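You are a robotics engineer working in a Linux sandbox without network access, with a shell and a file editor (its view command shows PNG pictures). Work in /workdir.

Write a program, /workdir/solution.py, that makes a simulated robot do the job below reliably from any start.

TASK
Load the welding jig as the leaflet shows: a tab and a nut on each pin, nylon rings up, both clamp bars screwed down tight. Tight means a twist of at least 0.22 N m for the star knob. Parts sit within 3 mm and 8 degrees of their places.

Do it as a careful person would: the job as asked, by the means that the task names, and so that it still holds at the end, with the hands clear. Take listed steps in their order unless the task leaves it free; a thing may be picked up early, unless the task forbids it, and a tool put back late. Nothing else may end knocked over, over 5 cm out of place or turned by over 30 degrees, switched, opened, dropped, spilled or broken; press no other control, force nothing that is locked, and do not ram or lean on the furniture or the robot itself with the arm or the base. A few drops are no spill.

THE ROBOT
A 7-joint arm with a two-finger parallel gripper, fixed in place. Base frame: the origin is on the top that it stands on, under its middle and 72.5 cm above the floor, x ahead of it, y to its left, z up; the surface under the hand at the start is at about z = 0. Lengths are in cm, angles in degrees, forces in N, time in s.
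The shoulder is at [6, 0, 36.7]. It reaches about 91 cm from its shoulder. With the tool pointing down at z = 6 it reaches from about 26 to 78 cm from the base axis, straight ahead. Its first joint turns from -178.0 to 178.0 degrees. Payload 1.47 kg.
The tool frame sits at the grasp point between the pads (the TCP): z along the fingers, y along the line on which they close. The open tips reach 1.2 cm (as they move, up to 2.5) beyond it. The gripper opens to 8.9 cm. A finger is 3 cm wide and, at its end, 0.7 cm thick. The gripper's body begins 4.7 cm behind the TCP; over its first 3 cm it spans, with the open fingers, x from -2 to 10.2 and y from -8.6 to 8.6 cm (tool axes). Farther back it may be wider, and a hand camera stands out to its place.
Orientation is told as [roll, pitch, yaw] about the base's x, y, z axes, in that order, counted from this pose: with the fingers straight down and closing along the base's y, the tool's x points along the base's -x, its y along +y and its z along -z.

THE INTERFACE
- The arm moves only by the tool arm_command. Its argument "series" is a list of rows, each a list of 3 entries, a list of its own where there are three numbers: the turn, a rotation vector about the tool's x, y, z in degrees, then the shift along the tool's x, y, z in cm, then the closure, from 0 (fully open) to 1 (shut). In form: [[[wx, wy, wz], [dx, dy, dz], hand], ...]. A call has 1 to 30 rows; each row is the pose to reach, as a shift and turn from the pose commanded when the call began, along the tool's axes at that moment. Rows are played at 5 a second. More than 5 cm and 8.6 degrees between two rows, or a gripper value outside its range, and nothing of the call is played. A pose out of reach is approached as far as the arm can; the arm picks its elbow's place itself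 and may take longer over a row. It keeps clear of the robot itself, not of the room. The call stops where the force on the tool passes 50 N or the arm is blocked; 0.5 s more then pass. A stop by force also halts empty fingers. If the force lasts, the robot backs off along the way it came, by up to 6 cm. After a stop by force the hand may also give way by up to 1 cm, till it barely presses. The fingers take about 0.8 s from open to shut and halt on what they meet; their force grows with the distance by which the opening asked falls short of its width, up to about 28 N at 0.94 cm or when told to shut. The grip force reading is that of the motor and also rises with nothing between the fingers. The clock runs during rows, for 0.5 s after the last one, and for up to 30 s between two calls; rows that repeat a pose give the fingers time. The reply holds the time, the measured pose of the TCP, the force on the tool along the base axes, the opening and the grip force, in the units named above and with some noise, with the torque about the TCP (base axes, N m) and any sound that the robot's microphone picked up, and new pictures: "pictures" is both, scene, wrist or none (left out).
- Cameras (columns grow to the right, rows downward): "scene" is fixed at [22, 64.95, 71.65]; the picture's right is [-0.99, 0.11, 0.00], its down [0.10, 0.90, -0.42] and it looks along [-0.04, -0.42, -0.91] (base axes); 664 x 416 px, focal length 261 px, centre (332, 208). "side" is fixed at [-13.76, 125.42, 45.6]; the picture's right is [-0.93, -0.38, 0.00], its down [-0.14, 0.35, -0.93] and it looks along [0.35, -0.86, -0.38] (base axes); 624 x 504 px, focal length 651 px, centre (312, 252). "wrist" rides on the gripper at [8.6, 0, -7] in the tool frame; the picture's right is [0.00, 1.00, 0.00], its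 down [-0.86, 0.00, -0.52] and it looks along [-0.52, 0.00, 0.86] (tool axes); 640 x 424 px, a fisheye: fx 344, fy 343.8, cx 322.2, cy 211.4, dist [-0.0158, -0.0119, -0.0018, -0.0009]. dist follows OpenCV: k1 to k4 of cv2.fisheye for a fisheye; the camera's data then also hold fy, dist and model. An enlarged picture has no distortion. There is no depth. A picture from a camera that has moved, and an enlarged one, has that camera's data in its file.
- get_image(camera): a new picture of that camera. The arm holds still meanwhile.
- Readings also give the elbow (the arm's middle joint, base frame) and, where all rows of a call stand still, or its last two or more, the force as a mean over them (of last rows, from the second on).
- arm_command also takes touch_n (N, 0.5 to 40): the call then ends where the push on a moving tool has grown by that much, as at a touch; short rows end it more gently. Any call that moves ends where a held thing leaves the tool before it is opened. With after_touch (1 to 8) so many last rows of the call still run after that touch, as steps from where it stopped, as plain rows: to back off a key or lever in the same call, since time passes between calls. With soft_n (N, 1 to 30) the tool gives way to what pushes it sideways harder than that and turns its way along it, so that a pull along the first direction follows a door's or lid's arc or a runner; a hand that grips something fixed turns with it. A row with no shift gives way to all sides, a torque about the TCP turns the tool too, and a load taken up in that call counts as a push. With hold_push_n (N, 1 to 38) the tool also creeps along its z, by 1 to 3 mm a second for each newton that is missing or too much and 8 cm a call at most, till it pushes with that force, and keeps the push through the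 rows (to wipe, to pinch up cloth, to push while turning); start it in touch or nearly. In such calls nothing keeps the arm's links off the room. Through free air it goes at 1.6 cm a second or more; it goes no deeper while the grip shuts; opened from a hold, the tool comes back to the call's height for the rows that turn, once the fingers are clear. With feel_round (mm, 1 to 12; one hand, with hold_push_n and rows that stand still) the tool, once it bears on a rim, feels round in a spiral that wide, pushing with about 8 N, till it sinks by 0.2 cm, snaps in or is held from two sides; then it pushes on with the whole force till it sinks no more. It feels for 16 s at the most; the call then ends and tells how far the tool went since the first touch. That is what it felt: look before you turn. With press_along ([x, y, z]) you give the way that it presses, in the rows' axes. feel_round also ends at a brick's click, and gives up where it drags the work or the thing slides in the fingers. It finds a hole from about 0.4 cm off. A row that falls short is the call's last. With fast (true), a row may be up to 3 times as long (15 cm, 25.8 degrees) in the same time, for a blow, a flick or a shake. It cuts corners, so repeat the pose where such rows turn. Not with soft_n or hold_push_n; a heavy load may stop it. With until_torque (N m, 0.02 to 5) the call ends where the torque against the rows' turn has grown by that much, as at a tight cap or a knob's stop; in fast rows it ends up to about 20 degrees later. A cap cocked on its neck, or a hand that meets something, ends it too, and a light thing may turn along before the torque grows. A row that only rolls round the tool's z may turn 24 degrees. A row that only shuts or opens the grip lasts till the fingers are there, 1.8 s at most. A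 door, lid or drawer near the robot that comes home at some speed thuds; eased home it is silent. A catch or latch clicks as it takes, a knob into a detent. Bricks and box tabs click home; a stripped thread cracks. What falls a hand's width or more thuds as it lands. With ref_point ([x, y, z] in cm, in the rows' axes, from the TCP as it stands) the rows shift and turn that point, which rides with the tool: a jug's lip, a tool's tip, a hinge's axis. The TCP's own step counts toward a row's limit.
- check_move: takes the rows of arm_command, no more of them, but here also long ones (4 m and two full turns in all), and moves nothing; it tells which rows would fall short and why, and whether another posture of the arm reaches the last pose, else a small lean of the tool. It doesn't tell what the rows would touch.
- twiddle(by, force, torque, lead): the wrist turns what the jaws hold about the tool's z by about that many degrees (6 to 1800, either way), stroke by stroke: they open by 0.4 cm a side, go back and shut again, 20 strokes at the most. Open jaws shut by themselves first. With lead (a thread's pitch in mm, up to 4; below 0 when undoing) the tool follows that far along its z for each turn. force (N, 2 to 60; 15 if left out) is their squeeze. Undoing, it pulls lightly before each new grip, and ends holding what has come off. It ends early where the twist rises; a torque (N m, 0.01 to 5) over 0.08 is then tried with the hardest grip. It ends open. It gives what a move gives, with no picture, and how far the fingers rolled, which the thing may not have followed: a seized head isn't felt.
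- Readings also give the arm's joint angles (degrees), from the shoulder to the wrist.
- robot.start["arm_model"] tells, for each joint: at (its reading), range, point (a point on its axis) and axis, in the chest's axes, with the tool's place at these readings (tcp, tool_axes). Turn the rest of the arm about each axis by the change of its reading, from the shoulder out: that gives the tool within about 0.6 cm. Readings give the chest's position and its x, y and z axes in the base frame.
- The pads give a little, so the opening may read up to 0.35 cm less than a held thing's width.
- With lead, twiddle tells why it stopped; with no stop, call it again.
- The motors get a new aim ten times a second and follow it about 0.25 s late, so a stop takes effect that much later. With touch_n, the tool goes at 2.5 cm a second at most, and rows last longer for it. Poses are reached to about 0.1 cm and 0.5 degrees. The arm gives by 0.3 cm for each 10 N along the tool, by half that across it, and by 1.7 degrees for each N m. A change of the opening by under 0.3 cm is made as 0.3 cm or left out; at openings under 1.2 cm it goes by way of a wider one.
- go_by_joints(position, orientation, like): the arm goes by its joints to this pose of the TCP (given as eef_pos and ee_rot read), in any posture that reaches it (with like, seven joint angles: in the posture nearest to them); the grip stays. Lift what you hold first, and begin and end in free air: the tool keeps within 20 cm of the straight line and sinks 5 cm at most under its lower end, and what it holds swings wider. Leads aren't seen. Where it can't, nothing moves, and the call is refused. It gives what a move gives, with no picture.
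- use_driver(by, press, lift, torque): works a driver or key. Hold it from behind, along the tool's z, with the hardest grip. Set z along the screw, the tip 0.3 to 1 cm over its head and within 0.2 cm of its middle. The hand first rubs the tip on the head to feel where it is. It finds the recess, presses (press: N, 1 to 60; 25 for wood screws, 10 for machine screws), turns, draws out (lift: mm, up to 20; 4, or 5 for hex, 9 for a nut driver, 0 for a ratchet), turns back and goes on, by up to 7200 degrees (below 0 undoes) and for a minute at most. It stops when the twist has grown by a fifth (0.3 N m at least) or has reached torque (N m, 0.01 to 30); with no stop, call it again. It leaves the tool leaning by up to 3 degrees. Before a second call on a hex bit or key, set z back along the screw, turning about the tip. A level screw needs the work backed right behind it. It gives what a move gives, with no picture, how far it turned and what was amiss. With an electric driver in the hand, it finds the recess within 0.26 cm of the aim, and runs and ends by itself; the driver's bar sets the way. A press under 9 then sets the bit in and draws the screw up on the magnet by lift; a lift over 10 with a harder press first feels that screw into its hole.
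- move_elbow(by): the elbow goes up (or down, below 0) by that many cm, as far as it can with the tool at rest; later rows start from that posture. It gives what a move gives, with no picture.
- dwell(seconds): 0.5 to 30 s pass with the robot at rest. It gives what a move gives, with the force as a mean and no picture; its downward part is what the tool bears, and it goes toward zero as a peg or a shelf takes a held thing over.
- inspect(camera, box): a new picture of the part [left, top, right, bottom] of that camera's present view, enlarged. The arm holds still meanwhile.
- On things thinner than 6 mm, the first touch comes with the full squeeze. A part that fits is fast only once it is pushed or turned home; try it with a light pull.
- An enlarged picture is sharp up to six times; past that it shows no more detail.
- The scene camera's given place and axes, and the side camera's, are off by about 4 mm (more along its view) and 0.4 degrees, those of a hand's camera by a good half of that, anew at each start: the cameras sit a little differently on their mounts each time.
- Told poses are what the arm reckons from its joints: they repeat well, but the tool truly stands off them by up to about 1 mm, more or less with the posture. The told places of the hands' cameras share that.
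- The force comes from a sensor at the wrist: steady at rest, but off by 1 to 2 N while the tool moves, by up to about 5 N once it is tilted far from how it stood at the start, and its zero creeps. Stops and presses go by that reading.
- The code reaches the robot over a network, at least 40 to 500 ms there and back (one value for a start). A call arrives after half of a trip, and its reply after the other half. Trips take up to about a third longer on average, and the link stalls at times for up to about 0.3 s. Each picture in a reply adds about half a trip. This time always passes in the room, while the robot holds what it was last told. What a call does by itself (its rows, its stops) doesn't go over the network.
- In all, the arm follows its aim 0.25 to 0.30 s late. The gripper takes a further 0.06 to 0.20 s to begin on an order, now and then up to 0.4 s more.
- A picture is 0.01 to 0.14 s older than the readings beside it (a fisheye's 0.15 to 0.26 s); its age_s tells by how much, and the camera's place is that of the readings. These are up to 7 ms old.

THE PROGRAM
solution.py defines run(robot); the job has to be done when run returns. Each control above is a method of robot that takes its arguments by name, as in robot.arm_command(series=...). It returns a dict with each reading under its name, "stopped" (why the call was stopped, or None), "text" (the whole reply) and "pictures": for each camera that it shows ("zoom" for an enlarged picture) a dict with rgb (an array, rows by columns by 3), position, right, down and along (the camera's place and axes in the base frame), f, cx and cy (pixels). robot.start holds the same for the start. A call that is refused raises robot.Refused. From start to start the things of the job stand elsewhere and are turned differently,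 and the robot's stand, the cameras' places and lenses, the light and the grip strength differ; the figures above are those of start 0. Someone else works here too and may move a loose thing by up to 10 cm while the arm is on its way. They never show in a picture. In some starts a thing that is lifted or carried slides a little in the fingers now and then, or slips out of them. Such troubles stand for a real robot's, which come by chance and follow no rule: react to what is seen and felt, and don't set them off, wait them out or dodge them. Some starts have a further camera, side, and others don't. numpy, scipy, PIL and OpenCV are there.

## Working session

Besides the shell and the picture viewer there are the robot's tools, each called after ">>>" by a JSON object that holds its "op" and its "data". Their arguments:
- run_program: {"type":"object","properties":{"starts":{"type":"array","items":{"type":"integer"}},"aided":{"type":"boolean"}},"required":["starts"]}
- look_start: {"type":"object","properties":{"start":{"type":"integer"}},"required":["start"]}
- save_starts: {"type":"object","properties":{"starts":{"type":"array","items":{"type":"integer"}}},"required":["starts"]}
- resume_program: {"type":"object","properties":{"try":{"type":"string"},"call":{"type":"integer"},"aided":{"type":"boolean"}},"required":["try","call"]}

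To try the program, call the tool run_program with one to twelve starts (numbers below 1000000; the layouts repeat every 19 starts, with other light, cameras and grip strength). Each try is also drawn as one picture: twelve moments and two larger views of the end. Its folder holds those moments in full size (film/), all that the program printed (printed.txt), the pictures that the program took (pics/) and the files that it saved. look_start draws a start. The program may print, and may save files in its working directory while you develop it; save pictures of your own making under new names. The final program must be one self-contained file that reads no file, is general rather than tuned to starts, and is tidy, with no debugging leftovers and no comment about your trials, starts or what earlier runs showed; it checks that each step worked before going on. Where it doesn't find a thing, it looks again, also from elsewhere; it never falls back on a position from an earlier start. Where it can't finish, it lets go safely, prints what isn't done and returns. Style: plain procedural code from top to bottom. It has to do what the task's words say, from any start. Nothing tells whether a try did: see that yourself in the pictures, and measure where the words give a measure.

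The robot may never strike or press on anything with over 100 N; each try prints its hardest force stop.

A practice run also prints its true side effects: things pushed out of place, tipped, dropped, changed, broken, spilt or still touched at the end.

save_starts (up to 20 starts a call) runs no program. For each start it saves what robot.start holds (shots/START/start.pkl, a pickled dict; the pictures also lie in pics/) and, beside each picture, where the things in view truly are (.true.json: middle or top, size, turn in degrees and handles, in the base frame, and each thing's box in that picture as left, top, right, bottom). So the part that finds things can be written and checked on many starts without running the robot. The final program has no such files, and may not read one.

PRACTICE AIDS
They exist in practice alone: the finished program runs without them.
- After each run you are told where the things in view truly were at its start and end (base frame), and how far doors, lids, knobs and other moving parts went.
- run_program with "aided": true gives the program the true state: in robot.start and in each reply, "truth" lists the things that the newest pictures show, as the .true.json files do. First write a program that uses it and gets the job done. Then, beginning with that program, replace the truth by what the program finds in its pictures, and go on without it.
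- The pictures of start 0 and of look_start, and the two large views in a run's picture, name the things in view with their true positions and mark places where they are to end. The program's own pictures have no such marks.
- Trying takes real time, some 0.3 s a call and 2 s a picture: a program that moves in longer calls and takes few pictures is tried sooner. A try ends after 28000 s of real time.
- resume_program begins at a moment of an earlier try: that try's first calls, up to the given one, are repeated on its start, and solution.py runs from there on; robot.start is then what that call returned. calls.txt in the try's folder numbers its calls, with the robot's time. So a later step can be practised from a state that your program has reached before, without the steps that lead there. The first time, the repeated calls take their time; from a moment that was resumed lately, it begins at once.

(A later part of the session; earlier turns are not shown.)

```bash
cd /workdir && cat src/40_fit.py src/50_find.py
```

```text
# ---------------------------------------------------------------- fitting shapes to pictures

def seen_edges(view, shape, T):
    """The edge points (with tangents, in the shape's frame) that the view should show."""
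    eye = apply(inverse(T), view["T"][:3, 3])
    edges = [shape["edges"]]
    for x, y, radius, bottom, top in shape["rods"]:
        toward = eye[:2] - (x, y)
        spread = np.degrees(np.arccos(min(1.0, radius / (norm(toward) + 1e-9))))
        for side in (-spread, spread):
            foot = (x, y) + radius * heading(bearing(toward) + side)[:2]
            edges.append(line((*foot, bottom), (*foot, top), 0.2))
    edges = np.vstack(edges)
    edges = edges[~hidden(edges[:, :3], eye, shape["solids"])]
    points = apply(T, edges[:, :3])
    return edges[in_picture(view, project(view, points)) & ~hidden(points, view["T"][:3, 3], view["blocks"])]


def outline_in(view, edges, T):
    """Pixel positions and pixel normals of edge points."""
    pixels = project(view, apply(T, edges[:, :3]))
    along = unit(project(view, apply(T, edges[:, :3] + 0.01 * edges[:, 3:])) - pixels)
    return pixels, np.column_stack([-along[:, 1], along[:, 0]])


def edge_field(view, blur=0.0):
    """Per pixel, how clear an edge is there (0 to 1), as a vector at twice the angle of its normal."""
    if "gradient" not in view:
        image = cv2.GaussianBlur(np.sqrt(view["rgb"].astype(np.float32) + 6), (0, 0), 1.2)
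        gx, gy = cv2.Sobel(image, -1, 1, 0) / 8, cv2.Sobel(image, -1, 0, 1) / 8
        view["gradient"] = np.dstack([(gx * gx - gy * gy).sum(2), 2 * (gx * gy).sum(2)])
        power = (gx * gx + gy * gy).sum(2)
        grain = np.median(power[view.get("valid", ...)])
        view["field"] = view["gradient"] / (power + max(6 * grain, 0.003))[..., None]
    return cv2.GaussianBlur(view["field"], (0, 0), blur) if blur else view["field"]


def doubled(normals):
    return np.stack([normals[..., 0] ** 2 - normals[..., 1] ** 2, 2 * normals[..., 0] * normals[..., 1]], -1)


def match_edges(view, shape, T, reach):
    """For each visible edge point: the picture's edge within reach pixels across it, and how clear it is."""
    edges = seen_edges(view, shape, T)
    if len(edges) < 8:
        return edges[:0], np.zeros((0, 2)), np.zeros((0, 2)), np.zeros(0)
    pixels, normals = outline_in(view, edges, T)
    steps = np.arange(-np.ceil(reach) - 1, np.ceil(reach) + 2)
    across = pixels[:, None] + steps[:, None] * normals[:, None]
    clear = (sample(edge_field(view), across) * doubled(normals)[:, None]).sum(2)
    power = np.sqrt((sample(view["gradient"], across) * doubled(normals)[:, None]).sum(2).clip(0))
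    peak = (power[:, 1:-1] >= power[:, :-2]) & (power[:, 1:-1] > power[:, 2:])
    worth = peak * clear[:, 1:-1] * power[:, 1:-1] ** 0.3 * np.exp(-(steps[1:-1] / reach) ** 2)
    row, best = np.arange(len(edges)), worth.argmax(1) + 1
    before, at, after = power[row, best - 1], power[row, best], power[row, best + 1]
    offset = steps[best] + np.clip(0.5 * (before - after) / (before - 2 * at + after - 1e-9), -0.5, 0.5)
    return edges, pixels + offset[:, None] * normals, normals, clear[row, best].clip(0) * (worth.max(1) > 0)


def solve(misses, weights, values, spread, scale):
    """Robust least squares of misses(values), with values held near zero by their spread."""
    free = np.flatnonzero(spread)
    base = misses(values)
    slope = np.column_stack([(misses(values + 1e-3 * np.eye(len(values))[i]) - base) / 1e-3 for i in free])
    stiffness = 1 / np.asarray(spread, float)[free] ** 2
    step = np.zeros(len(free))
    for _ in range(5):
        trust = weights / (1 + ((base + slope @ step) / scale) ** 2) ** 2 / 4
        step = np.linalg.solve(slope.T @ (trust[:, None] * slope) + np.diag(stiffness),
                               -slope.T @ (trust * base) - stiffness * values[free])
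    values = values.copy()
    values[free] += step
    return values


def nudged(T, values, axes):
    """The pose shifted along and turned about the given axes, at its own origin."""
    result = pose(turn=axes @ values[3:]) @ T
    result[:3, 3] = T[:3, 3] + axes @ values[:3]
    return result


def fit(view, shape, start, spread, reach, axes=np.eye(3)):
    """Refine a pose that is right to about reach cm. Returns it with the share of edges that agree."""
    scale = pixels_per_cm(view, start[:3, 3])
    values = np.zeros(6)
    for share in (1, 0.7, 0.5, 0.35, 0.25, 0.15, 0.1):
        pixels = max(3.0, share * reach * scale)
        edges, found, normals, clear = match_edges(view, shape, nudged(start, values, axes), pixels)
        if not len(edges):
            return start, 0.0

        def misses(v):
            return ((project(view, apply(nudged(start, v, axes), edges[:, :3])) - found) * normals).sum(1)

        values = solve(misses, clear, values, spread, 0.7 * pixels)
    close = np.exp(-(misses(values) / max(1.5, 0.05 * scale)) ** 2)
    return nudged(start, values, axes), float((clear * close).sum() / max(len(edges), 40))


def search(view, shape, starts, shifts, blur, keep=3):
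    """The best few of the poses that come from shifting each start by each shift (blur in cm)."""
    field = edge_field(view, max(1.0, blur * pixels_per_cm(view, starts[0][:3, 3])))
    ranked = []
    for T in starts:
        edges = seen_edges(view, shape, T)
        if len(edges) < 8:
            continue
        edges = edges[::-(-len(edges) // 150)]
        normals = outline_in(view, edges, T)[1]
        pixels = project(view, apply(T, edges[:, :3]) + shifts[:, None])
        score = ((sample(field, pixels) * doubled(normals)).sum(2) * in_picture(view, pixels)).mean(1)
        ranked.append((score.max(), pose(shifts[score.argmax()]) @ T))
    return [T for _, T in sorted(ranked, key=lambda entry: -entry[0])[:keep]]


def grid(first, second, extent, step):
    """Shifts on a square grid spanned by two directions."""
    ticks = np.arange(-round(extent / step), round(extent / step) + 1) * step
    return (ticks[:, None, None] * np.asarray(first) + ticks[:, None] * np.asarray(second)).reshape(-1, 3)


# ---------------------------------------------------------------- finding things

def plan_view(view, centre, extent, cell, z):
    """The picture redrawn from above on the level z: colours, where they are valid, and the points."""
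    ticks = np.arange(-extent, extent + cell / 2, cell)
    points = np.stack(np.broadcast_arrays(centre[0] + ticks, centre[1] + ticks[:, None], z), -1)
    pixels = project(view, points)
    ahead = (points - view["T"][:3, 3]) @ view["T"][:3, 2] > 0
    return sample(view["rgb"].astype(np.float32), pixels) + 4, in_picture(view, pixels) & ahead, points


def warmth_of(colour):
    return (colour[..., 0] - colour[..., 2]) / colour.sum(-1)


def is_red(colour):
    return colour @ (1, -2, 1) > 0.09 * colour.sum(-1)


def spot_jig(view):
    """Rough pose of the jig from its four copper pads on a grey plate, and how clear that pattern is."""
    cell = 0.5
    colour, valid, points = plan_view(view, (25, 0), 70, cell, PAD_TOP)
    warmth = cv2.blur(warmth_of(colour), (3, 3))
    on_pad, between = np.where(valid, warmth, -1), np.where(valid, warmth, 1)
    best = (-1, None)
    for yaw in range(0, 180, 3):
        def shifted(image, x, y):
            return np.roll(image, -np.round(apply(flat(0, 0, 0, yaw), (x, y, 0))[1::-1] / cell).astype(int), (0, 1))

        pads = [np.maximum(shifted(on_pad, x, -1.5), shifted(on_pad, x, 1.5)) for x in PINS]
        middles = sum(shifted(on_pad, x, y) for x in PINS for y in (-2, 2)) / 8
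        gaps = [shifted(between, x, 0) for x in (-15.5, -8.5, -1, 1, 8.5, 15.5)]
        score = 0.7 * np.min(pads, 0) + 0.3 * middles - np.max(gaps, 0)
        if score.max() > best[0]:
            best = (score.max(), flat(*points.reshape(-1, 3)[score.argmax(), :2], 0, yaw))
    return best


def outline_kernel(kind, T, cell):
    """A part's edges as seen from straight above, as a filter for an edge field."""
    shape = SHAPES[kind]
    edges = shape["edges"][~hidden(shape["edges"][:, :3], apply(inverse(T), (0, 0, 300)), shape["solids"])]
    tangents = edges[:, 3:] @ T[:2, :3].T
    level = norm(tangents) > 0.7
    half = int(norm(HALF_SIZE[kind]) / cell) + 2
    spots = np.round(apply(T, edges[level, :3])[:, :2] / cell).astype(int) + half
    kernel = np.zeros((2 * half + 1, 2 * half + 1, 2), np.float32)
    np.add.at(kernel, (spots[:, 1], spots[:, 0]), -doubled(unit(tangents[level])) / level.sum())
    return kernel


def yaw_span(kind, rest):
    """The turn after which a part that lies in this way looks the same again."""
    return SYMMETRY[kind] if SYMMETRY[kind] == 180 or abs(rest[2, 2]) > 0.9 else 360


def likely_places(view, kind, rest, centre, extent):
    """Poses at which the outline of a part, lying in this way, stands out in the picture: (score, pose)."""
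    cell, top = 0.15, rest[2, 3] + 0.8 * HALF_SIZE[kind][2]
    colour, valid, points = plan_view(view, centre, extent, cell, top)
    field = edge_field({"rgb": colour, "valid": valid}, 1.0) * valid[..., None]
    starts = [flat(0, 0, 0, yaw) @ rest for yaw in np.arange(0, yaw_span(kind, rest), min(15, 22 / HALF_SIZE[kind][0]))]
    best, choice = np.zeros(valid.shape, np.float32), np.zeros(valid.shape, int)
    for index, T in enumerate(starts):
        kernel = outline_kernel(kind, T, cell)
        score = sum(cv2.filter2D(field[..., i], -1, kernel[..., i], borderType=cv2.BORDER_CONSTANT) for i in (0, 1))
        choice[score > best] = index
        best = np.maximum(best, score)
    peaks = np.argwhere((best == ndimage.maximum_filter(best, int(2.4 * HALF_SIZE[kind][1] / cell))) & (best > 0.25))
    return [(best[i, j], flat(*points[i, j, :2]) @ starts[choice[i, j]]) for i, j in peaks]


def has_colour_of(view, kind, T):
    """Bars are red, knobs are black, tabs and nuts are grey."""
    x, y, z = 0.6 * np.array(HALF_SIZE[kind])
    colour = np.median(sample(view["rgb"], project(view, apply(T, box_points((-x, x), (-y, y), (z, z), 0.4)))), 0) + 4.0
    if kind == "bar" or is_red(colour):
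        return kind == "bar" and is_red(colour)
    if kind == "knob":
        return colour.sum() < 0.55 * np.percentile(view["rgb"][::8, ::8].sum(2), 75)
    return kind == "nut" or warmth_of(colour) < 0.23


def fit_part(view, kind, guesses, extent):
    """The best fit of a resting part within extent of the guessed poses, and its quality."""
    step = max(0.06, extent / 12)
    likely = search(view, SHAPES[kind], guesses, grid((1, 0, 0), (0, 1, 0), extent, step), step, keep=4)
    fits = [fit(view, SHAPES[kind], T, [0.5, 0.5, 0, 0, 0, 8], 2.5 * step) for T in likely]
    return max(fits, key=lambda entry: entry[1], default=(guesses[0], 0.0))


def fit_leaflet(view, jig):
    """The pose of the leaflet that stands behind the jig, and the quality of the fit."""
    starts = [jig @ flat(0, 22, 0, yaw) for yaw in np.arange(-30, 31, 2)]
    likely = search(view, LEAFLET, starts, grid(jig[:3, 0], jig[:3, 1], 13, 0.5), 0.35, keep=4)
    return max((fit(view, LEAFLET, T, [1, 1, 0.2, 0, 0, 3], 0.7) for T in likely), key=lambda entry: entry[1])


def find_cartons(views, jig, tabs):
    """Solids round the large brown patches of the bench, other than the board under the tabs."""
    cell, brown = 0.5, False
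    for view in views:
        colour, valid, points = plan_view(view, jig[:3, 3], 70, cell, 0)
        warmth = cv2.blur(warmth_of(colour), (3, 3))
        bench = np.median(warmth[valid & (norm(points - view["T"][:3, 3]) < view["T"][2, 3] + 8)])
        brown = brown | ndimage.binary_opening(valid & (warmth > bench + 0.08) & ~is_red(colour), np.ones((3, 3)))
    for T in tabs:
        brown &= norm((points - T[:3, 3])[..., :2]) > 7
    brown &= (np.abs(apply(inverse(jig), points)[..., :2]) > (PLATE[0] + 2, PLATE[2] + 2)).any(-1)
    labels, count = ndimage.label(ndimage.binary_closing(brown, np.ones((7, 7))))
    patches = [points[labels == label] for label in range(1, count + 1)]
    return [solid(hull_of(patch), 0, CARTON_TOP) for patch in patches if len(patch) * cell ** 2 > 90]
```

```bash
cd /workdir && cat src/60_arm.py src/70_move.py src/75_jig.py
```

```text
# ---------------------------------------------------------------- reach and clearance

def arm_pose(model, joints):
    """Tool pose at these joint angles, with a point on each joint's axis and the axes."""
    turns = Rotation.from_rotvec(model["axis"] * (joints - model["at"])[:, None], degrees=True).as_matrix()
    T, points, axes = np.eye(4), [], []
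    for turn, point, axis in zip(turns, model["point"], model["axis"]):
        points.append(T[:3, :3] @ point + T[:3, 3])
        axes.append(T[:3, :3] @ axis)
        step = np.eye(4)
        step[:3, :3], step[:3, 3] = turn, point - turn @ point
        T = T @ step
    return T @ model["tool"], np.array(points), np.array(axes)


def read_arm_model(start):
    told, chest = start["arm_model"], np.array(start["chest position"])
    tool = pose(np.array(told["tcp"]) + chest)
    tool[:3, :3] = Rotation.from_matrix(np.array(told["tool_axes"]).T).as_matrix()
    return {"at": np.array(told["at"]), "range": np.array(told["range"]), "tool": tool,
            "point": np.array(told["point"]) + chest, "axis": unit(np.array(told["axis"]))}


def twist_of(tool):
    """Where the camera points, counted from straight away from the first joint."""
    wrist = apply(tool, (0, 0, -WRIST_LENGTH))
    return wrap(bearing(tool[:3, 1]) + 90 - bearing(wrist - SHOULDER))


def posture(job, tool):
    """Joint angles with the elbow straight up that reach the pose with some reserve, or None."""
    model = job["model"]
    joints = np.array([bearing(apply(tool, (0, 0, -WRIST_LENGTH)) - SHOULDER), 25, 0, 120, 0, 35, -twist_of(tool)])
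    used = [0, 1, 3, 4, 5, 6]
    for _ in range(30):
        now, points, axes = arm_pose(model, joints)
        miss = np.r_[tool[:3, 3] - now[:3, 3], 20 * np.radians(turn_of(tool @ inverse(now)))]
        if norm(miss) < 0.15:
            inside = (joints > model["range"][:, 0] + JOINT_RESERVE) & (joints < model["range"][:, 1] - JOINT_RESERVE)
            return joints if inside.all() else None
        slope = np.hstack([np.cross(axes, now[:3, 3] - points), 20 * axes])[used].T
        step = np.degrees(np.linalg.solve(slope.T @ slope + 2 * np.eye(6), slope.T @ miss))
        joints[used] += step * min(1, 25 / np.abs(step).max())
    return None


def box_points(xs, ys, zs, step):
    ticks = [np.linspace(low, high, int(np.ceil(abs(high - low) / step)) + 1) for low, high in (xs, ys, zs)]
    return np.stack(np.meshgrid(*ticks), -1).reshape(-1, 3)


@functools.lru_cache(maxsize=64)
def hand_points(width):
    """Points that fill the fingers, the gripper and its camera, in the tool frame."""
    tip, inner = finger_reach(width), width / 2
    finger = np.vstack([box_points((-1.5, 1.5), (inner, inner + 0.7), (tip - 2.2, tip), 0.75),
                        box_points((-1.2, 1.2), (inner + 1.35, inner + 1.35), (tip - 3.7, tip - 1.3), 0.8),
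                        box_points((-1.6, 1.6), (inner, inner + 1.9), (tip - 5.2, tip - 3.8), 1.6),
                        box_points((-1, 1), (inner + 3, max(6.3, inner + 4.2)), (tip - 7.5, tip - 5.8), 2)])
    return np.vstack([finger, finger * (1, -1, 1), box_points((-2.2, 2.2), (-6, 6), (-8, -4.7), 3),
                      box_points((-3.8, 3.8), (-5.5, 5.5), (-17, -11), 4), box_points((-5.6, -5.6), (-2, 2), (-13, -8), 3),
                      box_points((7.4, 10.6), (-2.2, 2.2), (-11, -6.3), 2.4), box_points((-4, 4), (-4, 4), (-29, -21), 4)])


def obstacle(planes, margin):
    return {"planes": planes, "margin": margin}


def robot_body():
    """The robot's own foot, slab, column and mast."""
    return [obstacle(solid(polygon(13.5, 12), 0, 7), 0.5), obstacle(solid(rectangle(-14.5, 14, -14, 21), 7, 10), 0.9),
            obstacle(solid(polygon(7, 12, 6, 0), 10, 44), 2.0), obstacle(solid(polygon(6, 8, -8, 15), 10, 130), 2.0)]


def clearance(points, obstacles):
    """Least distance of the points from the obstacles, beyond the margin that each needs."""
    least = np.inf
    middle = points.mean(0)
    radius = norm(points - middle).max()
    for thing in obstacles:
        planes = thing["planes"]
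        if (planes[:, :3] @ middle - planes[:, 3]).max() - radius - thing["margin"] < least:
            least = min(least, (points @ planes[:, :3].T - planes[:, 3]).max(1).min() - thing["margin"])
    return least


def surroundings(job, without=None):
    """Everything that the hand has to keep clear of."""
    things = job["fixed"] + [obstacle(np.array([(0, 0, 1.0, 0)]), 0.05)]
    if job["jig"] is not None:
        things = things + [obstacle(moved_solid(job["jig"], planes), 0.05) for planes in JIG["solids"]]
    for part in job["parts"]:
        if part is not without and part is not job["held"]:
            things = things + [obstacle(planes, 0.05 if part["seated"] else 0.25) for planes in solids_of(part)]
    return things


def solids_of(part):
    return [moved_solid(part["T"], planes) for planes in SHAPES[part["kind"]]["solids"]]


def part_points(kind, T):
    return apply(T, SHAPES[kind]["edges"][::3, :3])


def room_at(job, tool, widths, obstacles):
    """Clearance of the hand and the forearm at this pose; far below zero where the arm can't get there."""
    room = min(clearance(apply(tool, hand_points(round(width, 1))), obstacles) for width in widths)
    if room < 0:
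        return room
    joints = posture(job, tool)
    if joints is None:
        return -10.0
    points = arm_pose(job["model"], joints)[1]
    forearm = np.linspace(points[3], points[5], 8)
    return min(room, clearance(forearm, obstacles) - FOREARM_RADIUS)


# ---------------------------------------------------------------- moving the arm

def take_reading(job, reply, planned=None):
    """Note a reply. The commanded pose is the planned one, or where the tool is if it fell short of that."""
    tool = pose(reply["eef_pos"])
    tool[:3, :3] = Rotation.from_euler("xyz", reply["ee_rot"], degrees=True).as_matrix() @ TOOL_DOWN
    job.update(reply=reply, tool=tool, width=reply["width"], commanded=tool)
    if planned is not None and not reply["stopped"] and is_near(planned, tool, 0.35, 1.5):
        job["commanded"] = between(planned, tool, 0.25)
    return reply


def is_near(first, second, distance, angle):
    return norm(first[:3, 3] - second[:3, 3]) <= distance and norm(turn_of(inverse(first) @ second)) <= angle


def between(first, second, share):
    step = inverse(first) @ second
    return first @ pose(share * step[:3, 3], share * turn_of(step))


def stepped(start, waypoints, stride):
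    """Poses through the waypoints, at most a stride and 8 degrees apart."""
    poses = []
    for goal in waypoints:
        step = inverse(start) @ goal
        count = int(max(1, np.ceil(norm(step[:3, 3]) / stride), np.ceil(norm(turn_of(step)) / 8)))
        poses += [between(start, goal, (i + 1) / count) for i in range(count)]
        start = goal
    return poses


def rows_for(start, poses, opening):
    """Rows for the arm; a turn is counted on past half a circle."""
    rows, turn = [], np.zeros(3)
    for T in poses:
        step = inverse(start) @ T
        short = turn_of(step)
        turn = min((short, short - 360 * unit(short)), key=lambda option: norm(option - turn))
        rows.append([turn.tolist(), step[:3, 3].tolist(), float(np.clip(1 - opening / FULL_OPENING, 0, 1))])
    return rows


def follow(job, waypoints, stride=4.5, **options):
    """Move through the waypoints. True if the tool got to the last one without a stop."""
    poses = stepped(job["commanded"], waypoints, stride)
    if "touch_n" not in options:
        poses.append(poses[-1])
    while poses:
        start = job["commanded"]
        count = next((i for i, T in enumerate(poses[:30]) if not is_near(start, T, np.inf, 160)), min(30, len(poses)))
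        reply = job["robot"].arm_command(series=rows_for(start, poses[:count], job["opening"]), **options)
        take_reading(job, reply, poses[count - 1])
        if reply["stopped"] or not is_near(poses[count - 1], job["tool"], 0.8, 3):
            return False
        poses = poses[count:] and stepped(job["commanded"], poses[count:], stride + 0.3)
    return True


def set_opening(job, opening):
    """Open or shut the fingers with the arm at rest."""
    job["opening"] = opening
    here = job["commanded"]
    take_reading(job, job["robot"].arm_command(series=rows_for(here, [here] * 3, opening)), here)


def in_reach(job, waypoints):
    """Ask the robot whether it can follow the waypoints from where it is."""
    poses = waypoints[:-1][::-(-len(waypoints) // 28)] + waypoints[-1:]
    try:
        reply = job["robot"].check_move(series=rows_for(job["commanded"], poses, job["opening"]))
    except job["robot"].Refused:
        return False
    return "fall short" not in reply["text"]


def route(start, goal, height, bow):
    """Up to the height, across (straight, or bowed round the first joint) and down to the goal."""
    def described(tool):
        azimuth = bearing(tool[:3, 1]) + 90
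        outward = bearing(apply(tool, (0, 0, -WRIST_LENGTH)) - SHOULDER)
        slant = turn_of(inverse(hand_pose((0, 0, 0), azimuth)) @ tool)
        return np.r_[tool[:2, 3], bearing(tool[:3, 3] - SHOULDER), norm((tool[:3, 3] - SHOULDER)[:2]),
                     outward + twist_of(tool), max(height, tool[2, 3]), slant]

    first, last = described(start), described(goal)
    count = int(np.ceil(max(norm(last[:2] - first[:2]) / 3.5, abs(last[4] - first[4]) / 7.5, norm(last[6:] - first[6:]) / 7.5, 1)))
    across = []
    for now in np.linspace(first, last, count + 1):
        xy = (1 - bow) * now[:2] + bow * (SHOULDER + now[3] * heading(now[2]))[:2]
        across.append(hand_pose((*xy, now[5]), now[4]) @ pose(turn=now[6:]))
    return stepped(start, across[:1], 3)[:-1], across, stepped(across[-1], [goal], 3)


def route_room(job, up, across, down, obstacles):
    other = hand_points(round(job["opening"], 1)) if job["held"] is None else part_points(job["held"]["kind"], job["grip"])
    points = np.vstack([hand_points(round(job["width"], 1)), other])
    rooms = [clearance(apply(T, points), obstacles) for T in up + down + across[:1] + across[-1:]]
    return min(rooms + [clearance(apply(T, points), obstacles) - TRAVEL_MARGIN for T in across[1:-1]])


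def travel(job, goal):
    """Take the lowest clear route to the goal. True if the tool got there."""
    obstacles = surroundings(job)
    start = job["commanded"]
    if is_near(start, goal, 1.0, 8):
        return follow(job, [goal])
    lowest = min(start[2, 3], goal[2, 3])
    for attempt in range(2):
        for height in [lowest] + [h for h in (7, 9, 11, 13, 16, 20, 26, 34) if h > lowest]:
            for bow in (0, 1, -0.7):
                up, across, down = route(job["commanded"], goal, height, bow)
                if route_room(job, up, across, down, obstacles) >= 0 and in_reach(job, up + across + down):
                    return follow(job, up + across[:1] + across + across[-1:] + down, 4.5 if job["held"] is None else 3.6)
        if attempt or not straighten_arm(job):
            break
    return False


def straighten_arm(job):
    """Go high above everything, and there bring the elbow back upright. True if that worked."""
    outward = np.clip(bearing(job["tool"][:3, 3] - SHOULDER), -100, 100)
    goal = hand_pose((*(SHOULDER + 42 * heading(outward))[:2], SAFE_HEIGHT + 3), outward)
    follow(job, sum(route(job["commanded"], goal, goal[2, 3], 1), []))
    if job["tool"][2, 3] < SAFE_HEIGHT:
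        return False
    angles = Rotation.from_matrix(goal[:3, :3] @ TOOL_DOWN).as_euler("xyz", degrees=True)
    try:
        reply = job["robot"].go_by_joints(position=goal[:3, 3].tolist(), orientation=angles.tolist(),
                                          like=posture(job, goal).tolist())
    except job["robot"].Refused:
        return False
    return not take_reading(job, reply, goal)["stopped"]


def photograph(job, point=None, radius=None):
    """A picture from the hand camera; given a point and a radius, that part enlarged."""
    robot = job["robot"]
    if point is None:
        picture = robot.get_image(camera="wrist")["pictures"]["wrist"]
    else:
        lens = dict(job["lens"], T=job["tool"] @ job["mount"])
        height, width = lens["rgb"].shape[:2]
        half = int(np.clip(radius * pixels_per_cm(lens, point), 50, height / 2))
        x, y = np.clip(project(lens, point), half, (width - half, height - half)).astype(int).tolist()
        picture = robot.inspect(camera="wrist", box=[x - half, y - half, x + half, y + half])["pictures"]["zoom"]
    view = make_view(picture)
    view["T"] = view["told"] @ job["mount error"]
    view["blocks"] = finger_solids(job["tool"], job["width"])
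    return view


def with_blocks(job, view, without=None):
    """The view, told about all known things that may hide a part."""
    edge_field(view)
    return dict(view, blocks=view["blocks"] + [thing["planes"] for thing in surroundings(job, without)])


def look_at(job, target, distance, lowest=0.0, azimuths=None):
    """Put the camera at this distance from the target, looking at it as steeply as reach and room allow."""
    obstacles = surroundings(job)
    outward = bearing(target - SHOULDER)
    for slant in (10, 22, 34, -8, 46, -20, 56):
        for azimuth in azimuths or [outward + twist for twist in (0, 35, -35, 70, -70, 110, -110, 150, -150)]:
            tool = hand_pose((0, 0, 0), azimuth, CAMERA_SLANT + slant - 20)
            sight = tool[:3, :3] @ job["mount"][:3, :3] @ unit(np.array([0, -0.15, 1]))
            tool[:3, 3] = target - distance * sight - apply(tool, job["mount"][:3, 3])
            tool[2, 3] = max(tool[2, 3], lowest)
            if room_at(job, tool, [job["opening"]], obstacles) > TRAVEL_MARGIN and travel(job, tool):
                return True
    return False


# ---------------------------------------------------------------- the jig and the hand camera

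def fit_rough_jig(view, rough):
    """The jig's pose near a rough one, whichever way round it stands, and the quality of the fit."""
    starts = [rough @ flat(0, 0, 0, flip + yaw) for flip in (0, 180) for yaw in np.arange(-15, 16, 1.5)]
    likely = search(view, JIG, starts, grid((1, 0, 0), (0, 1, 0), 3.5, 0.25), 0.2, keep=6)
    return max((fit(view, JIG, T, [1, 1, 0.4, 0, 0, 3], 0.6) for T in likely), key=lambda entry: entry[1])


def find_jig(job):
    """Spot the jig in the scene camera, else by a sweep of the hand camera, and confirm it from above."""
    for angle in (None, 0, 40, 80, 120, -40, -80, -120):
        if angle is None:
            view = make_view(job["robot"].start["pictures"]["scene"])
        elif look_at(job, 48 * heading(angle), 42, SAFE_HEIGHT):
            view = photograph(job)
        else:
            continue
        score, rough = spot_jig(view)
        if score > 0.1 and look_at(job, rough[:3, 3], 40, SAFE_HEIGHT):
            jig, quality = fit_rough_jig(photograph(job, rough[:3, 3], 22), rough)
            if quality > 0.45:
                job["jig"] = flat(*jig[:2, 3], 0, bearing(jig[:3, 0]))
                return True
    return False


def calibrate(job):
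    """Look at the jig closely from several sides; settle its pose and how the camera sits on the hand."""
    jig, matches = job["jig"], []
    outward = bearing(jig[:3, 3] - SHOULDER)
    sides = sorted(wrap(bearing(jig[:3, 0]) + side - outward) for side in (0, 90, 180, 270))
    for twist, x in zip(sides, (-7, 7, -7, 7)):
        target = apply(jig, (x, 0, PAD_TOP))
        if not look_at(job, target, 19, azimuths=[outward + np.clip(twist, -150, 150)]):
            continue
        view = photograph(job, target, 9)
        likely = search(view, JIG, [jig], grid((1, 0, 0), (0, 1, 0), 1.5, 0.08), 0.08)[0]
        seen, quality = fit(view, JIG, likely, [0.5, 0.5, 0.5, 0.5, 0.5, 1], 0.3)
        if quality > 0.45:
            matches.append((view, *match_edges(view, JIG, seen, 3)))
    if len(matches) < 2:
        return False

    def misses(v):
        T, error = jig @ flat(v[0], v[1], 0, v[2]), pose(v[3:6], v[6:])
        return np.concatenate([
            ((project(dict(view, T=view["told"] @ error), apply(T, edges[:, :3])) - found) * normals).sum(1)
            for view, edges, found, normals, _ in matches])

    values, weights = np.zeros(9), 0.03 * np.concatenate([match[4] for match in matches])
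    for scale in (60, 20, 8, 5):
        values = solve(misses, weights, values, [1, 1, 2] + [0.25] * 6, scale)
    job["jig"], job["mount error"] = jig @ flat(values[0], values[1], 0, values[2]), pose(values[3:6], values[6:])
    return np.median(np.abs(misses(values))) < 4
```

```bash
cd /workdir && cat src/78_survey.py src/80_plan.py src/85_act.py src/90_run.py
```

```text
# ---------------------------------------------------------------- keeping track of the parts

def missing(job, kind):
    return NEEDED[kind] - sum(part["kind"] == kind for part in job["parts"])


def lying_ways(kind, fallen):
    """The poses in which a part may lie: as laid out, or also as it may have fallen."""
    ways = RESTS[kind] if fallen else RESTS[kind][:1]
    return [raised(ways[0], RISER_TOP)] + ways if kind == "tab" else ways


def identify(job, kind, guess, fallen):
    """Look closely at a spot: the pose of the part that lies there, or None."""
    view = with_blocks(job, photograph(job, guess[:3, 3], norm(HALF_SIZE[kind]) + 1.5))
    eye = view["T"][:3, 3]
    fits = []
    for way in lying_ways(kind, fallen):
        spot = eye + (guess[:3, 3] - eye) * (eye[2] - way[2, 3]) / (eye[2] - guess[2, 3])
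        yaws = bearing(guess[:3, 0]) + np.arange(-8, 9, 2) if SYMMETRY[kind] == 180 else np.arange(0, yaw_span(kind, way), 8)
        fits.append(fit_part(view, kind, [flat(*spot[:2], 0, yaw) @ way for yaw in yaws], 0.9))
    T, quality = max(fits, key=lambda entry: entry[1])
    return T if quality > GOOD_FIT else None


def note_parts(job, view, fallen):
    """Add the missing parts that this picture shows to the known ones."""
    eye = view["T"][:3, 3]
    for kind in NEEDED:
        if not missing(job, kind):
            continue
        ways = lying_ways(kind, fallen)[:None if fallen else 1]
        places = [place for way in ways for place in likely_places(view, kind, way, eye, min(40, 1.1 * eye[2]))]
        looks = missing(job, kind) + 2
        for score, T in sorted(places, key=lambda place: -place[0])[:40]:
            if not missing(job, kind) or not looks:
                break
            known = with_blocks(job, view)
            if hidden(T[None, :3, 3], eye, known["blocks"], -0.2)[0] or not has_colour_of(view, kind, T):
                continue
            T, quality = fit(known, SHAPES[kind], T, [0.5, 0.5, 0, 0, 0, 8], 0.3)
            if score + quality < (0.65 if fallen else 0.9):
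                continue
            looks -= 1
            T = identify(job, kind, T, fallen)
            if T is not None:
                job["parts"].append({"kind": kind, "T": T, "seated": False})


def seek_parts(job, near):
    """Look for missing parts: from all sides where one was last, then over the whole bench."""
    outward = bearing(near - SHOULDER)
    spots = [apply(job["jig"], (x, y, 0)) for x in (0, -18, 18, -36, 36, 52) for y in (-14, 12)]
    looks = [(near, 26, None)] + [(near + 7 * heading(outward + turn), 22, [outward + turn]) for turn in (100, -100)]
    job["opening"] = FULL_OPENING
    for target, distance, azimuths in looks + [(spot, 30, None) for spot in sorted(spots, key=lambda spot: norm(spot - near))]:
        if not any(missing(job, kind) for kind in NEEDED):
            return
        if look_at(job, target, distance, 12, azimuths):
            note_parts(job, photograph(job), fallen=True)


def survey(job):
    """From high above, find the leaflet, the cartons and the parts. True if the leaflet was found."""
    jig, views, leaflet, best = job["jig"], [], None, 0.45
    for x, y in ((0, 4), (-30, 10), (30, 10), (0, 16), (30, -10), (-30, -10), (48, 4), (0, -14), (-14, 16), (14, 16)):
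        if len(views) >= 3 and leaflet is not None and not any(missing(job, kind) for kind in NEEDED):
            break
        if not look_at(job, apply(jig, (x, y, 0)), 40, SAFE_HEIGHT):
            continue
        views.append(photograph(job))
        if leaflet is None and abs(x) < 20:
            T, quality = fit_leaflet(views[-1], jig)
            if quality > best:
                leaflet = flat(*T[:2, 3], 0, bearing(T[:3, 0]))
                job["fixed"].append(obstacle(moved_solid(leaflet, LEAFLET["solids"][0]), 0.9))
        note_parts(job, views[-1], fallen=False)
    if leaflet is None:
        return False
    tabs = [part["T"] for part in job["parts"] if part["kind"] == "tab" and part["T"][2, 3] > RISER_TOP]
    job["fixed"] += [obstacle(planes, 0.9) for planes in find_cartons(views, jig, tabs)]
    for T in tabs:
        for x, y, top in ((5.0, 4.1, BOARD_TOP), (2.3, 1.3, RISER_TOP)):
            job["fixed"].append(obstacle(moved_solid(raised(T, -T[2, 3]), solid(rectangle(-x, x, -y, y), 0, top)), 0.05))
    standing = [part["T"][:3, 3] for part in job["parts"]] + [apply(leaflet, (x, 0, 0)) for x in (-21, 21)]
    job["bench"] = solid(hull_of(standing + [apply(jig, (x, -14, 0)) for x in (-17, 17)]), -1, 9)
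    return True


# ---------------------------------------------------------------- planning grasps

def off_upright(kind, T):
    """How far a part leans; tabs and bars are the same either way up."""
    return min(lean_of(T), 180 - lean_of(T)) if SYMMETRY[kind] == 180 else lean_of(T)


def closing_ways(kind, T):
    """The directions in which the fingers can close on a part, with its width that way."""
    if SYMMETRY[kind] == 180:
        axes = (1, 0) if kind == "tab" else (1, 2)
        return [(bearing(T[:3, i]), 2 * HALF_SIZE[kind][i]) for i in axes if abs(T[2, i]) < 0.45]
    if 25 < lean_of(T) < 155:
        return [(bearing(T[:3, 2]) + 90, 2 * HALF_SIZE[kind][0])]
    return [(bearing(T[:3, 1]) + turn, 2 * HALF_SIZE[kind][1]) for turn in range(0, 180, 60 if kind == "nut" else 15)]


def grasp_pose(kind, T, azimuth, width, tilt, offset):
    """The tool's pose for a grasp: the lowest corner of the fingers at its height, the part's middle on the pads."""
    underside = T[2, 3] - np.abs(T[2, :3]) @ HALF_SIZE[kind]
    tips = TIP_HEIGHT[kind] if off_upright(kind, T) < 25 else 0.15
    if kind == "tab" and underside > RISER_TOP - 0.3:
        tips = -0.3
    above, sine, cosine = T[2, 3] - max(underside + tips, 0.12), abs(np.sin(np.radians(tilt))), np.cos(np.radians(tilt))
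    inset = min(1.5, max(above, 0.3) / (2 * sine + 1e-9))
    middle = (np.sign(tilt) * (inset - 1.5), 0, finger_reach(width) - (above - inset * sine) / cosine)
    return hand_pose(T[:3, 3] + offset * heading(azimuth), azimuth, tilt) @ pose(-np.array(middle))


def way_out(job, kind, T, tool, widths, obstacles):
    """A pose above the grasp from which the hand can go in, and come out with the part; or None."""
    back = -tool[:3, 2] / max(0.75, -tool[2, 2])
    for direction in ((0, 0, 1), back)[::1 if lean_of(tool) > 158 else -1]:
        shifts = [pose(share * LIFT * np.array(direction)) for share in (1, 0.6, 0.3)]
        if all(room_at(job, shift @ tool, widths, obstacles) >= 0 and clearance(part_points(kind, shift @ T), obstacles) >= 0
               for shift in shifts):
            return shifts[0] @ tool
    return None


def seating_height(kind):
    """How far above its seat a part is held to be clear of the pin or stud."""
    top = PIN_TOP if kind in ("tab", "nut") else STUD_TOP
    return top + HALF_SIZE[kind][2] - SEAT_HEIGHT[kind]


def plan_seating(job, kind, grip, width, seat, obstacles, start):
    """The way round in which a part with this grip can best be put on its seat, or None."""
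    upright = np.eye(4) if lean_of(start @ grip) < 90 or SYMMETRY[kind] != 180 else pose(turn=(180, 0, 0))
    options = [seat @ flat(0, 0, 0, yaw) @ upright for yaw in range(0, 360, 20 if kind == "knob" else SYMMETRY[kind])]

    def effort(T):
        twist = twist_of(T @ inverse(grip))
        return abs(twist - twist_of(start)) + abs(twist)

    for T in sorted(options, key=effort):
        tool = T @ inverse(grip)
        if (room_at(job, tool, (width, width + 0.7), obstacles) >= 0
                and room_at(job, raised(tool, seating_height(kind) + 2), [width + 0.7], obstacles) >= 0):
            return T
    return None


def best_set_down(kind, grip):
    """The tilt of the hand that brings a held part nearest to upright, and the lean that is left."""
    leans = {tilt: off_upright(kind, hand_pose((0, 0, 0), 0, tilt) @ grip) for tilt in range(-22, 61, 2)}
    tilt = min(leans, key=leans.get)
    return tilt, leans[tilt]


def plan_grasp(job, part, seat, direct_only=False):
    """The plainest clear grasp: one that also serves to seat the part if there is one. None if there is none at all."""
    kind, T = part["kind"], part["T"]
    obstacles = surroundings(job, part)
    options = []
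    for closing, width in closing_ways(kind, T):
        for side, tilt in itertools.product((-90, 90), (0, 10, -10, 20, -20, 30, 40, 50, 58)):
            for skew, offset in [(0, 0)] + (BAR_SHIFTS if kind == "bar" else TAB_SHIFTS if kind == "tab" else []):
                azimuth = closing + side + skew
                tool = grasp_pose(kind, T, azimuth, width, tilt, offset)
                grip = inverse(tool) @ flat(*T[:3, 3], skew) @ pose(-T[:3, 3]) @ T
                cost = (abs(tilt) + 3 * abs(skew) + 15 * abs(offset) + 0.06 * abs(twist_of(tool))
                        + 0.06 * abs(twist_of(tool) - twist_of(job["commanded"])))
                if off_upright(kind, T) > 25:
                    cost += 5 * max(10, best_set_down(kind, grip)[1])
                spread = width + 3.2 * abs(np.tan(np.radians(skew)))
                options.append({"tool": tool, "grip": grip, "width": width, "spread": spread, "cost": cost})
    fallback = None
    for option in sorted(options, key=lambda option: option["cost"]):
        if fallback is not None and option["cost"] > fallback["cost"] + 30:
            break
        for spare in (1.6, 0.8):
            option["opening"] = option["spread"] + spare
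            widths = (option["width"], option["opening"])
            if room_at(job, option["tool"], widths, obstacles) < 0:
                continue
            option["hover"] = way_out(job, kind, T, option["tool"], widths, obstacles)
            if option["hover"] is None:
                continue
            if plan_seating(job, kind, option["grip"], option["width"], seat, obstacles, option["tool"]) is not None:
                return option
            fallback = fallback or option
            break
    return None if direct_only else fallback


def plan_set_down(job, seat):
    """A tool pose that puts the held part on a free spot of the bench, where it can be taken anew; or None."""
    part, grip = job["held"], job["grip"]
    kind, obstacles = part["kind"], surroundings(job)
    raised_things = [thing for thing in obstacles if len(thing["planes"]) > 1]
    tilt, lean = best_set_down(kind, grip)
    spots = job["jig"][:3, 3] + grid(job["jig"][:3, 0], job["jig"][:3, 1], 44, 2)
    spots = [spot for spot in spots if (job["bench"][:, :3] @ spot < job["bench"][:, 3]).all()
             and 27 < norm((spot - SHOULDER)[:2]) < 64]
    spots.sort(key=lambda spot: norm(spot - job["tool"][:3, 3]) + norm(spot - seat[:3, 3]))
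    for space in (4, 2.5, 1.5):
        for spot in spots:
            if clearance(spot + np.array([(0, 0, 0.5), (0, 0, 8)]), raised_things) < space + HALF_SIZE[kind][1]:
                continue
            for twist in (0, 45, -45, 90, -90):
                tool = hand_pose((0, 0, 0), bearing(spot - SHOULDER) + twist, tilt)
                points = np.vstack([part_points(kind, tool @ grip), apply(tool, hand_points(round(job["width"], 1)))])
                tool[:3, 3] = spot - (*(tool @ grip)[:2, 3], points[:, 2].min())
                if (clearance(part_points(kind, tool @ grip), raised_things) < space
                        or room_at(job, raised(tool, 0.2), (job["width"], job["width"] + 1.5), obstacles) < 0
                        or room_at(job, raised(tool, LIFT), [job["width"] + 1.5], obstacles) < 0):
                    continue
                lying = dict(part, T=flat(*spot, bearing((tool @ grip)[:3, 0])) @ RESTS[kind][0])
                if lean > 30 or plan_grasp(job, lying, seat, direct_only=True):
                    return tool
    return None


# ---------------------------------------------------------------- handling the parts

def lose(job, part, where):
    """A part isn't where it was thought to be: forget it and look for it."""
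    job["parts"] = [other for other in job["parts"] if other is not part]
    job["held"] = None
    seek_parts(job, np.r_[where[:2], 0])


def still_held(job):
    """True if the fingers still have the part; if not, it is looked for."""
    if job["held"] is not None and job["width"] < 0.6:
        lose(job, job["held"], job["tool"][:3, 3])
    return job["held"] is not None


def look_again(job, part):
    """Refine a loose part's pose from nearby. False if it isn't there."""
    kind, T = part["kind"], part["T"]
    view = with_blocks(job, photograph(job, T[:3, 3], norm(HALF_SIZE[kind]) + 1.5), part)
    turns = np.arange(-30, 30, 5) if SYMMETRY[kind] == 60 else np.arange(-12, 13, 1.5)
    T, quality = fit_part(view, kind, [nudged(T, np.r_[0, 0, 0, 0, 0, turn], np.eye(3)) for turn in turns], 1.1)
    if quality > GOOD_FIT:
        part["T"] = T
    return quality > GOOD_FIT


def pick(job, part, seat):
    """Take a loose part. True if it is in the fingers, lifted."""
    for look in range(5):
        plan = plan_grasp(job, part, seat)
        if plan is None:
            return False
        if look and is_near(plan["hover"], job["commanded"], 0.8, 8):
            break
        job["opening"] = plan["opening"]
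        if not travel(job, plan["hover"]):
            return False
        if not look_again(job, part):
            lose(job, part, part["T"][:3, 3])
            return False
    else:
        return False
    job["opening"] = plan["opening"]
    if not (follow(job, [plan["hover"]]) and follow(job, [plan["tool"]], 0.4, touch_n=5)):
        if not is_near(plan["tool"], job["tool"], 0.3, 3):
            follow(job, [plan["hover"]], 2)
            return False
        follow(job, [raised(job["commanded"], 0.15)])
    set_opening(job, 0)
    if not plan["width"] - 0.45 < job["width"] < plan["spread"] + 0.4:
        set_opening(job, plan["opening"])
        follow(job, [plan["hover"]], 2)
        return False
    job.update(held=part, grip=inverse(job["tool"]) @ plan["tool"] @ plan["grip"])
    part["seated"] = False
    follow(job, [plan["hover"]], 1.5)
    return still_held(job)


def check_grip(job):
    """Measure how the part sits in the fingers. True if it was seen there."""
    kind, tool = job["held"]["kind"], job["tool"]
    shape, axes = SHAPES[kind], tool[:3, :3]
    expected = tool @ job["grip"]
    view = photograph(job, expected[:3, 3], 0.8 * norm(HALF_SIZE[kind]) + 1.2)
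    twist = 8 if kind == "knob" else 1.5
    starts = [nudged(expected, np.r_[0, 0, 0, 0, turn, 0], axes) for turn in range(-30, 31, 5)]
    near = search(view, shape, [expected], grid(axes[:, 0], axes[:, 1], 0.25, 0.04), 0.04)
    far = search(view, shape, starts, grid(axes[:, 0], axes[:, 2], 1.5, 0.08), 0.06, keep=4)
    fits = [fit(view, shape, T, [0.3, 0.1, 0.03, 0.5, 0.7, twist], 0.12, axes) for T in near]
    for T in far:
        T, quality = fit(view, shape, T, [0.4, 0.2, 0.4, 1, 6, twist], 0.2, axes)
        fits.append((T, quality - 0.05))
    T, quality = max(fits, key=lambda entry: entry[1], default=(expected, 0))
    if quality > GOOD_FIT - 0.1:
        job["grip"] = inverse(tool) @ T
    job["held"]["T"] = tool @ job["grip"]
    return quality > GOOD_FIT - 0.1


def jig_correction(job, seat):
    """The small shift by which the jig is seen off its known pose from here."""
    view = photograph(job, seat[:3, 3], 9)
    view["blocks"] += [planes for part in job["parts"] for planes in solids_of(part)]
    here = flat(*seat[:3, 3])
    T, quality = fit(view, JIG, job["jig"], [0.08, 0.08, 0.04, 0, 0, 0.02], 0.15)
    return pose((T @ inverse(job["jig"]) @ here)[:3, 3] - seat[:3, 3]) if quality > 0.4 else np.eye(4)


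def let_go(job, spare, rise):
    """Open the fingers a little and lift them off the part."""
    job["held"]["T"], job["held"] = job["tool"] @ job["grip"], None
    set_opening(job, job["width"] + spare)
    return follow(job, [raised(job["commanded"], rise)], 1.5)


def set_down(job, seat):
    """Put the held part on the bench, to take it again in a better way."""
    part = job["held"]
    tool = plan_set_down(job, seat)
    if tool is None:
        return False
    arrived = travel(job, raised(tool, LIFT))
    if not still_held(job) or not arrived:
        return False
    follow(job, [raised(tool, 1.5)], 0.5, touch_n=4) and follow(job, [raised(tool, -0.5)], 0.15, touch_n=3)
    if not still_held(job):
        return False
    lean = off_upright(part["kind"], job["tool"] @ job["grip"])
    let_go(job, 1.5, LIFT)
    part["T"] = flat(*part["T"][:2, 3], 0, bearing(part["T"][:3, 0])) @ RESTS[part["kind"]][0]
    if lean > 10:
        lose(job, part, part["T"][:3, 3])
    return True


def lower_on_seat(job, goal):
    """Slide the held part down its pin or stud. Returns the height that it still lacks."""
    kind = job["held"]["kind"]
    tool = goal @ inverse(job["grip"])

    def lacking():
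        return (job["tool"] @ job["grip"])[2, 3] - goal[2, 3]

    follow(job, [raised(tool, seating_height(kind) + 0.5)], 1)
    follow(job, [raised(tool, -0.25)], 0.12, touch_n=4)
    if lacking() > 0.15 and job["width"] > 0.6:
        down = job["tool"][:3, :3].T @ (0, 0, -1)
        rows = rows_for(np.eye(4), [np.eye(4)] * 15, job["opening"])
        take_reading(job, job["robot"].arm_command(series=rows, hold_push_n=8, feel_round=3, press_along=down.tolist()))
        if lacking() > 0.15:
            follow(job, [raised(job["commanded"], -lacking() - 0.25)], 0.12, touch_n=5)
    return lacking()


def put_on_seat(job, seat):
    """Carry the held part over its seat and lower it. True once it is let go there."""
    kind = job["held"]["kind"]
    clear = seating_height(kind) + 1.3
    for _ in range(4):
        goal = plan_seating(job, kind, job["grip"], job["width"], seat, surroundings(job), job["commanded"])
        if goal is None:
            return False
        arrived = travel(job, raised(goal, clear) @ inverse(job["grip"]))
        if not still_held(job) or not arrived or not check_grip(job):
            return False
        tool = goal @ inverse(job["grip"])
        if not is_near(raised(tool, clear), job["commanded"], 0.6, 4) or room_at(job, tool, [job["width"]], surroundings(job)) < -0.1:
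            continue
        lacking = lower_on_seat(job, jig_correction(job, seat) @ goal)
        if not still_held(job):
            return False
        if lacking < 0.25:
            let_go(job, 0.7, seating_height(kind) + 2.5)
            return True
        follow(job, [raised(job["commanded"], clear - lacking)], 1)
    return False


def check_seated(job, part, seat):
    """Look at a part on the jig and note whether it sits in its place."""
    kind = part["kind"]
    shape = SHAPES[kind]
    view = with_blocks(job, photograph(job, seat[:3, 3], 0.8 * norm(HALF_SIZE[kind]) + 1.5), part)
    turns = range(0, 60, 5) if SYMMETRY[kind] == 60 else range(-8, 9, 2)
    heights = np.arange(-1, 2.4, 0.06)[:, None] * (0, 0, 1)
    likely = search(view, shape, [seat @ flat(0, 0, 0, turn) for turn in turns], heights, 0.06)
    T, quality = max((fit(view, shape, T, [0.08, 0.08, 0.3, 2, 2, 4], 0.15) for T in likely),
                     key=lambda entry: entry[1], default=(seat, 0))
    if quality < GOOD_FIT - 0.1:
        return None
    turn = abs(wrap((bearing(T[:3, 0]) - bearing(seat[:3, 0])) * 360 / SYMMETRY[kind])) * SYMMETRY[kind] / 360
    part["T"] = T
    part["seated"] = is_near(flat(*T[:3, 3]), flat(*seat[:3, 3]), 0.25, 1) and lean_of(T) < 6 and (turn < 6 or kind == "knob")
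    return part["seated"]


def fill(job, kind, seat):
    """Bring a part of this kind onto the seat. Returns the part, or None."""
    failures = {}
    for _ in range(10):
        loose = [part for part in job["parts"] if part["kind"] == kind and not part["seated"]]
        if job["held"] is None:
            if not loose:
                return None
            part = min(loose, key=lambda part: norm(part["T"][:3, 3] - seat[:3, 3]) + 100 * failures.get(id(part), 0))
            if not pick(job, part, seat):
                failures[id(part)] = failures.get(id(part), 0) + 1
                continue
        part = job["held"]
        if put_on_seat(job, seat):
            verdict = check_seated(job, part, seat)
            if verdict:
                return part
            if verdict is None:
                lose(job, part, seat[:3, 3])
        elif job["held"] is not None:
            set_down(job, seat)
    return None


def tighten(job, knob, seat):
    """Screw a knob down from where it sits on its stud. True if it is down and tight."""
    job["opening"] = 2 * HALF_SIZE["knob"][0] + 1.4
    tool = grasp_pose("knob", flat(*knob["T"][:3, 3]), bearing(job["commanded"][:3, 0]), 3.6, 0, 0)
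    if not (travel(job, raised(tool, LIFT)) and follow(job, [tool], 0.4, touch_n=5)):
        return False
    for _ in range(8):
        reply = take_reading(job, job["robot"].twiddle(by=720, force=15, torque=TIGHTENING_TORQUE, lead=THREAD_PITCH_MM))
        if reply["stopped"]:
            break
    job["opening"] = job["width"]
    follow(job, [raised(job["commanded"], LIFT)], 1.5)
    return check_seated(job, knob, raised(seat, -KNOB_TRAVEL))


# ---------------------------------------------------------------- the job

def start_job(robot):
    job = {"robot": robot, "model": read_arm_model(robot.start), "opening": FULL_OPENING, "fixed": robot_body(),
           "jig": None, "parts": [], "held": None, "grip": None, "mount error": np.eye(4)}
    take_reading(job, robot.start)
    job["lens"] = make_view(robot.start["pictures"]["wrist"])
    job["mount"] = inverse(job["tool"]) @ job["lens"]["T"]
    return job


def load_jig(job):
    """Do the leaflet's steps in order. Returns what isn't done, or None."""
    if not find_jig(job):
        return "the jig wasn't found"
    if not survey(job):
        return "the leaflet wasn't found"
    if not calibrate(job):
        return "the jig couldn't be measured"
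    for kind in ("tab", "nut", "bar", "knob"):
        for x, y in [(x, 0) for x in PINS] if kind in ("tab", "nut") else [(x, STUD_Y) for x in STUDS]:
            seat = job["jig"] @ flat(x, y, SEAT_HEIGHT[kind], 90 if kind == "tab" else 0)
            part = fill(job, kind, seat)
            if part is None:
                return f"the {kind} at {x} cm along the jig isn't in place"
            if kind == "knob" and not tighten(job, part, seat):
                return f"the knob at {x} cm along the jig isn't tight"
    return None


def run(robot):
    job = start_job(robot)
    trouble = load_jig(job)
    follow(job, [raised(job["commanded"], 8)])
    print(f"Not done: {trouble}." if trouble else "The jig is loaded and both knobs are tight.")
```

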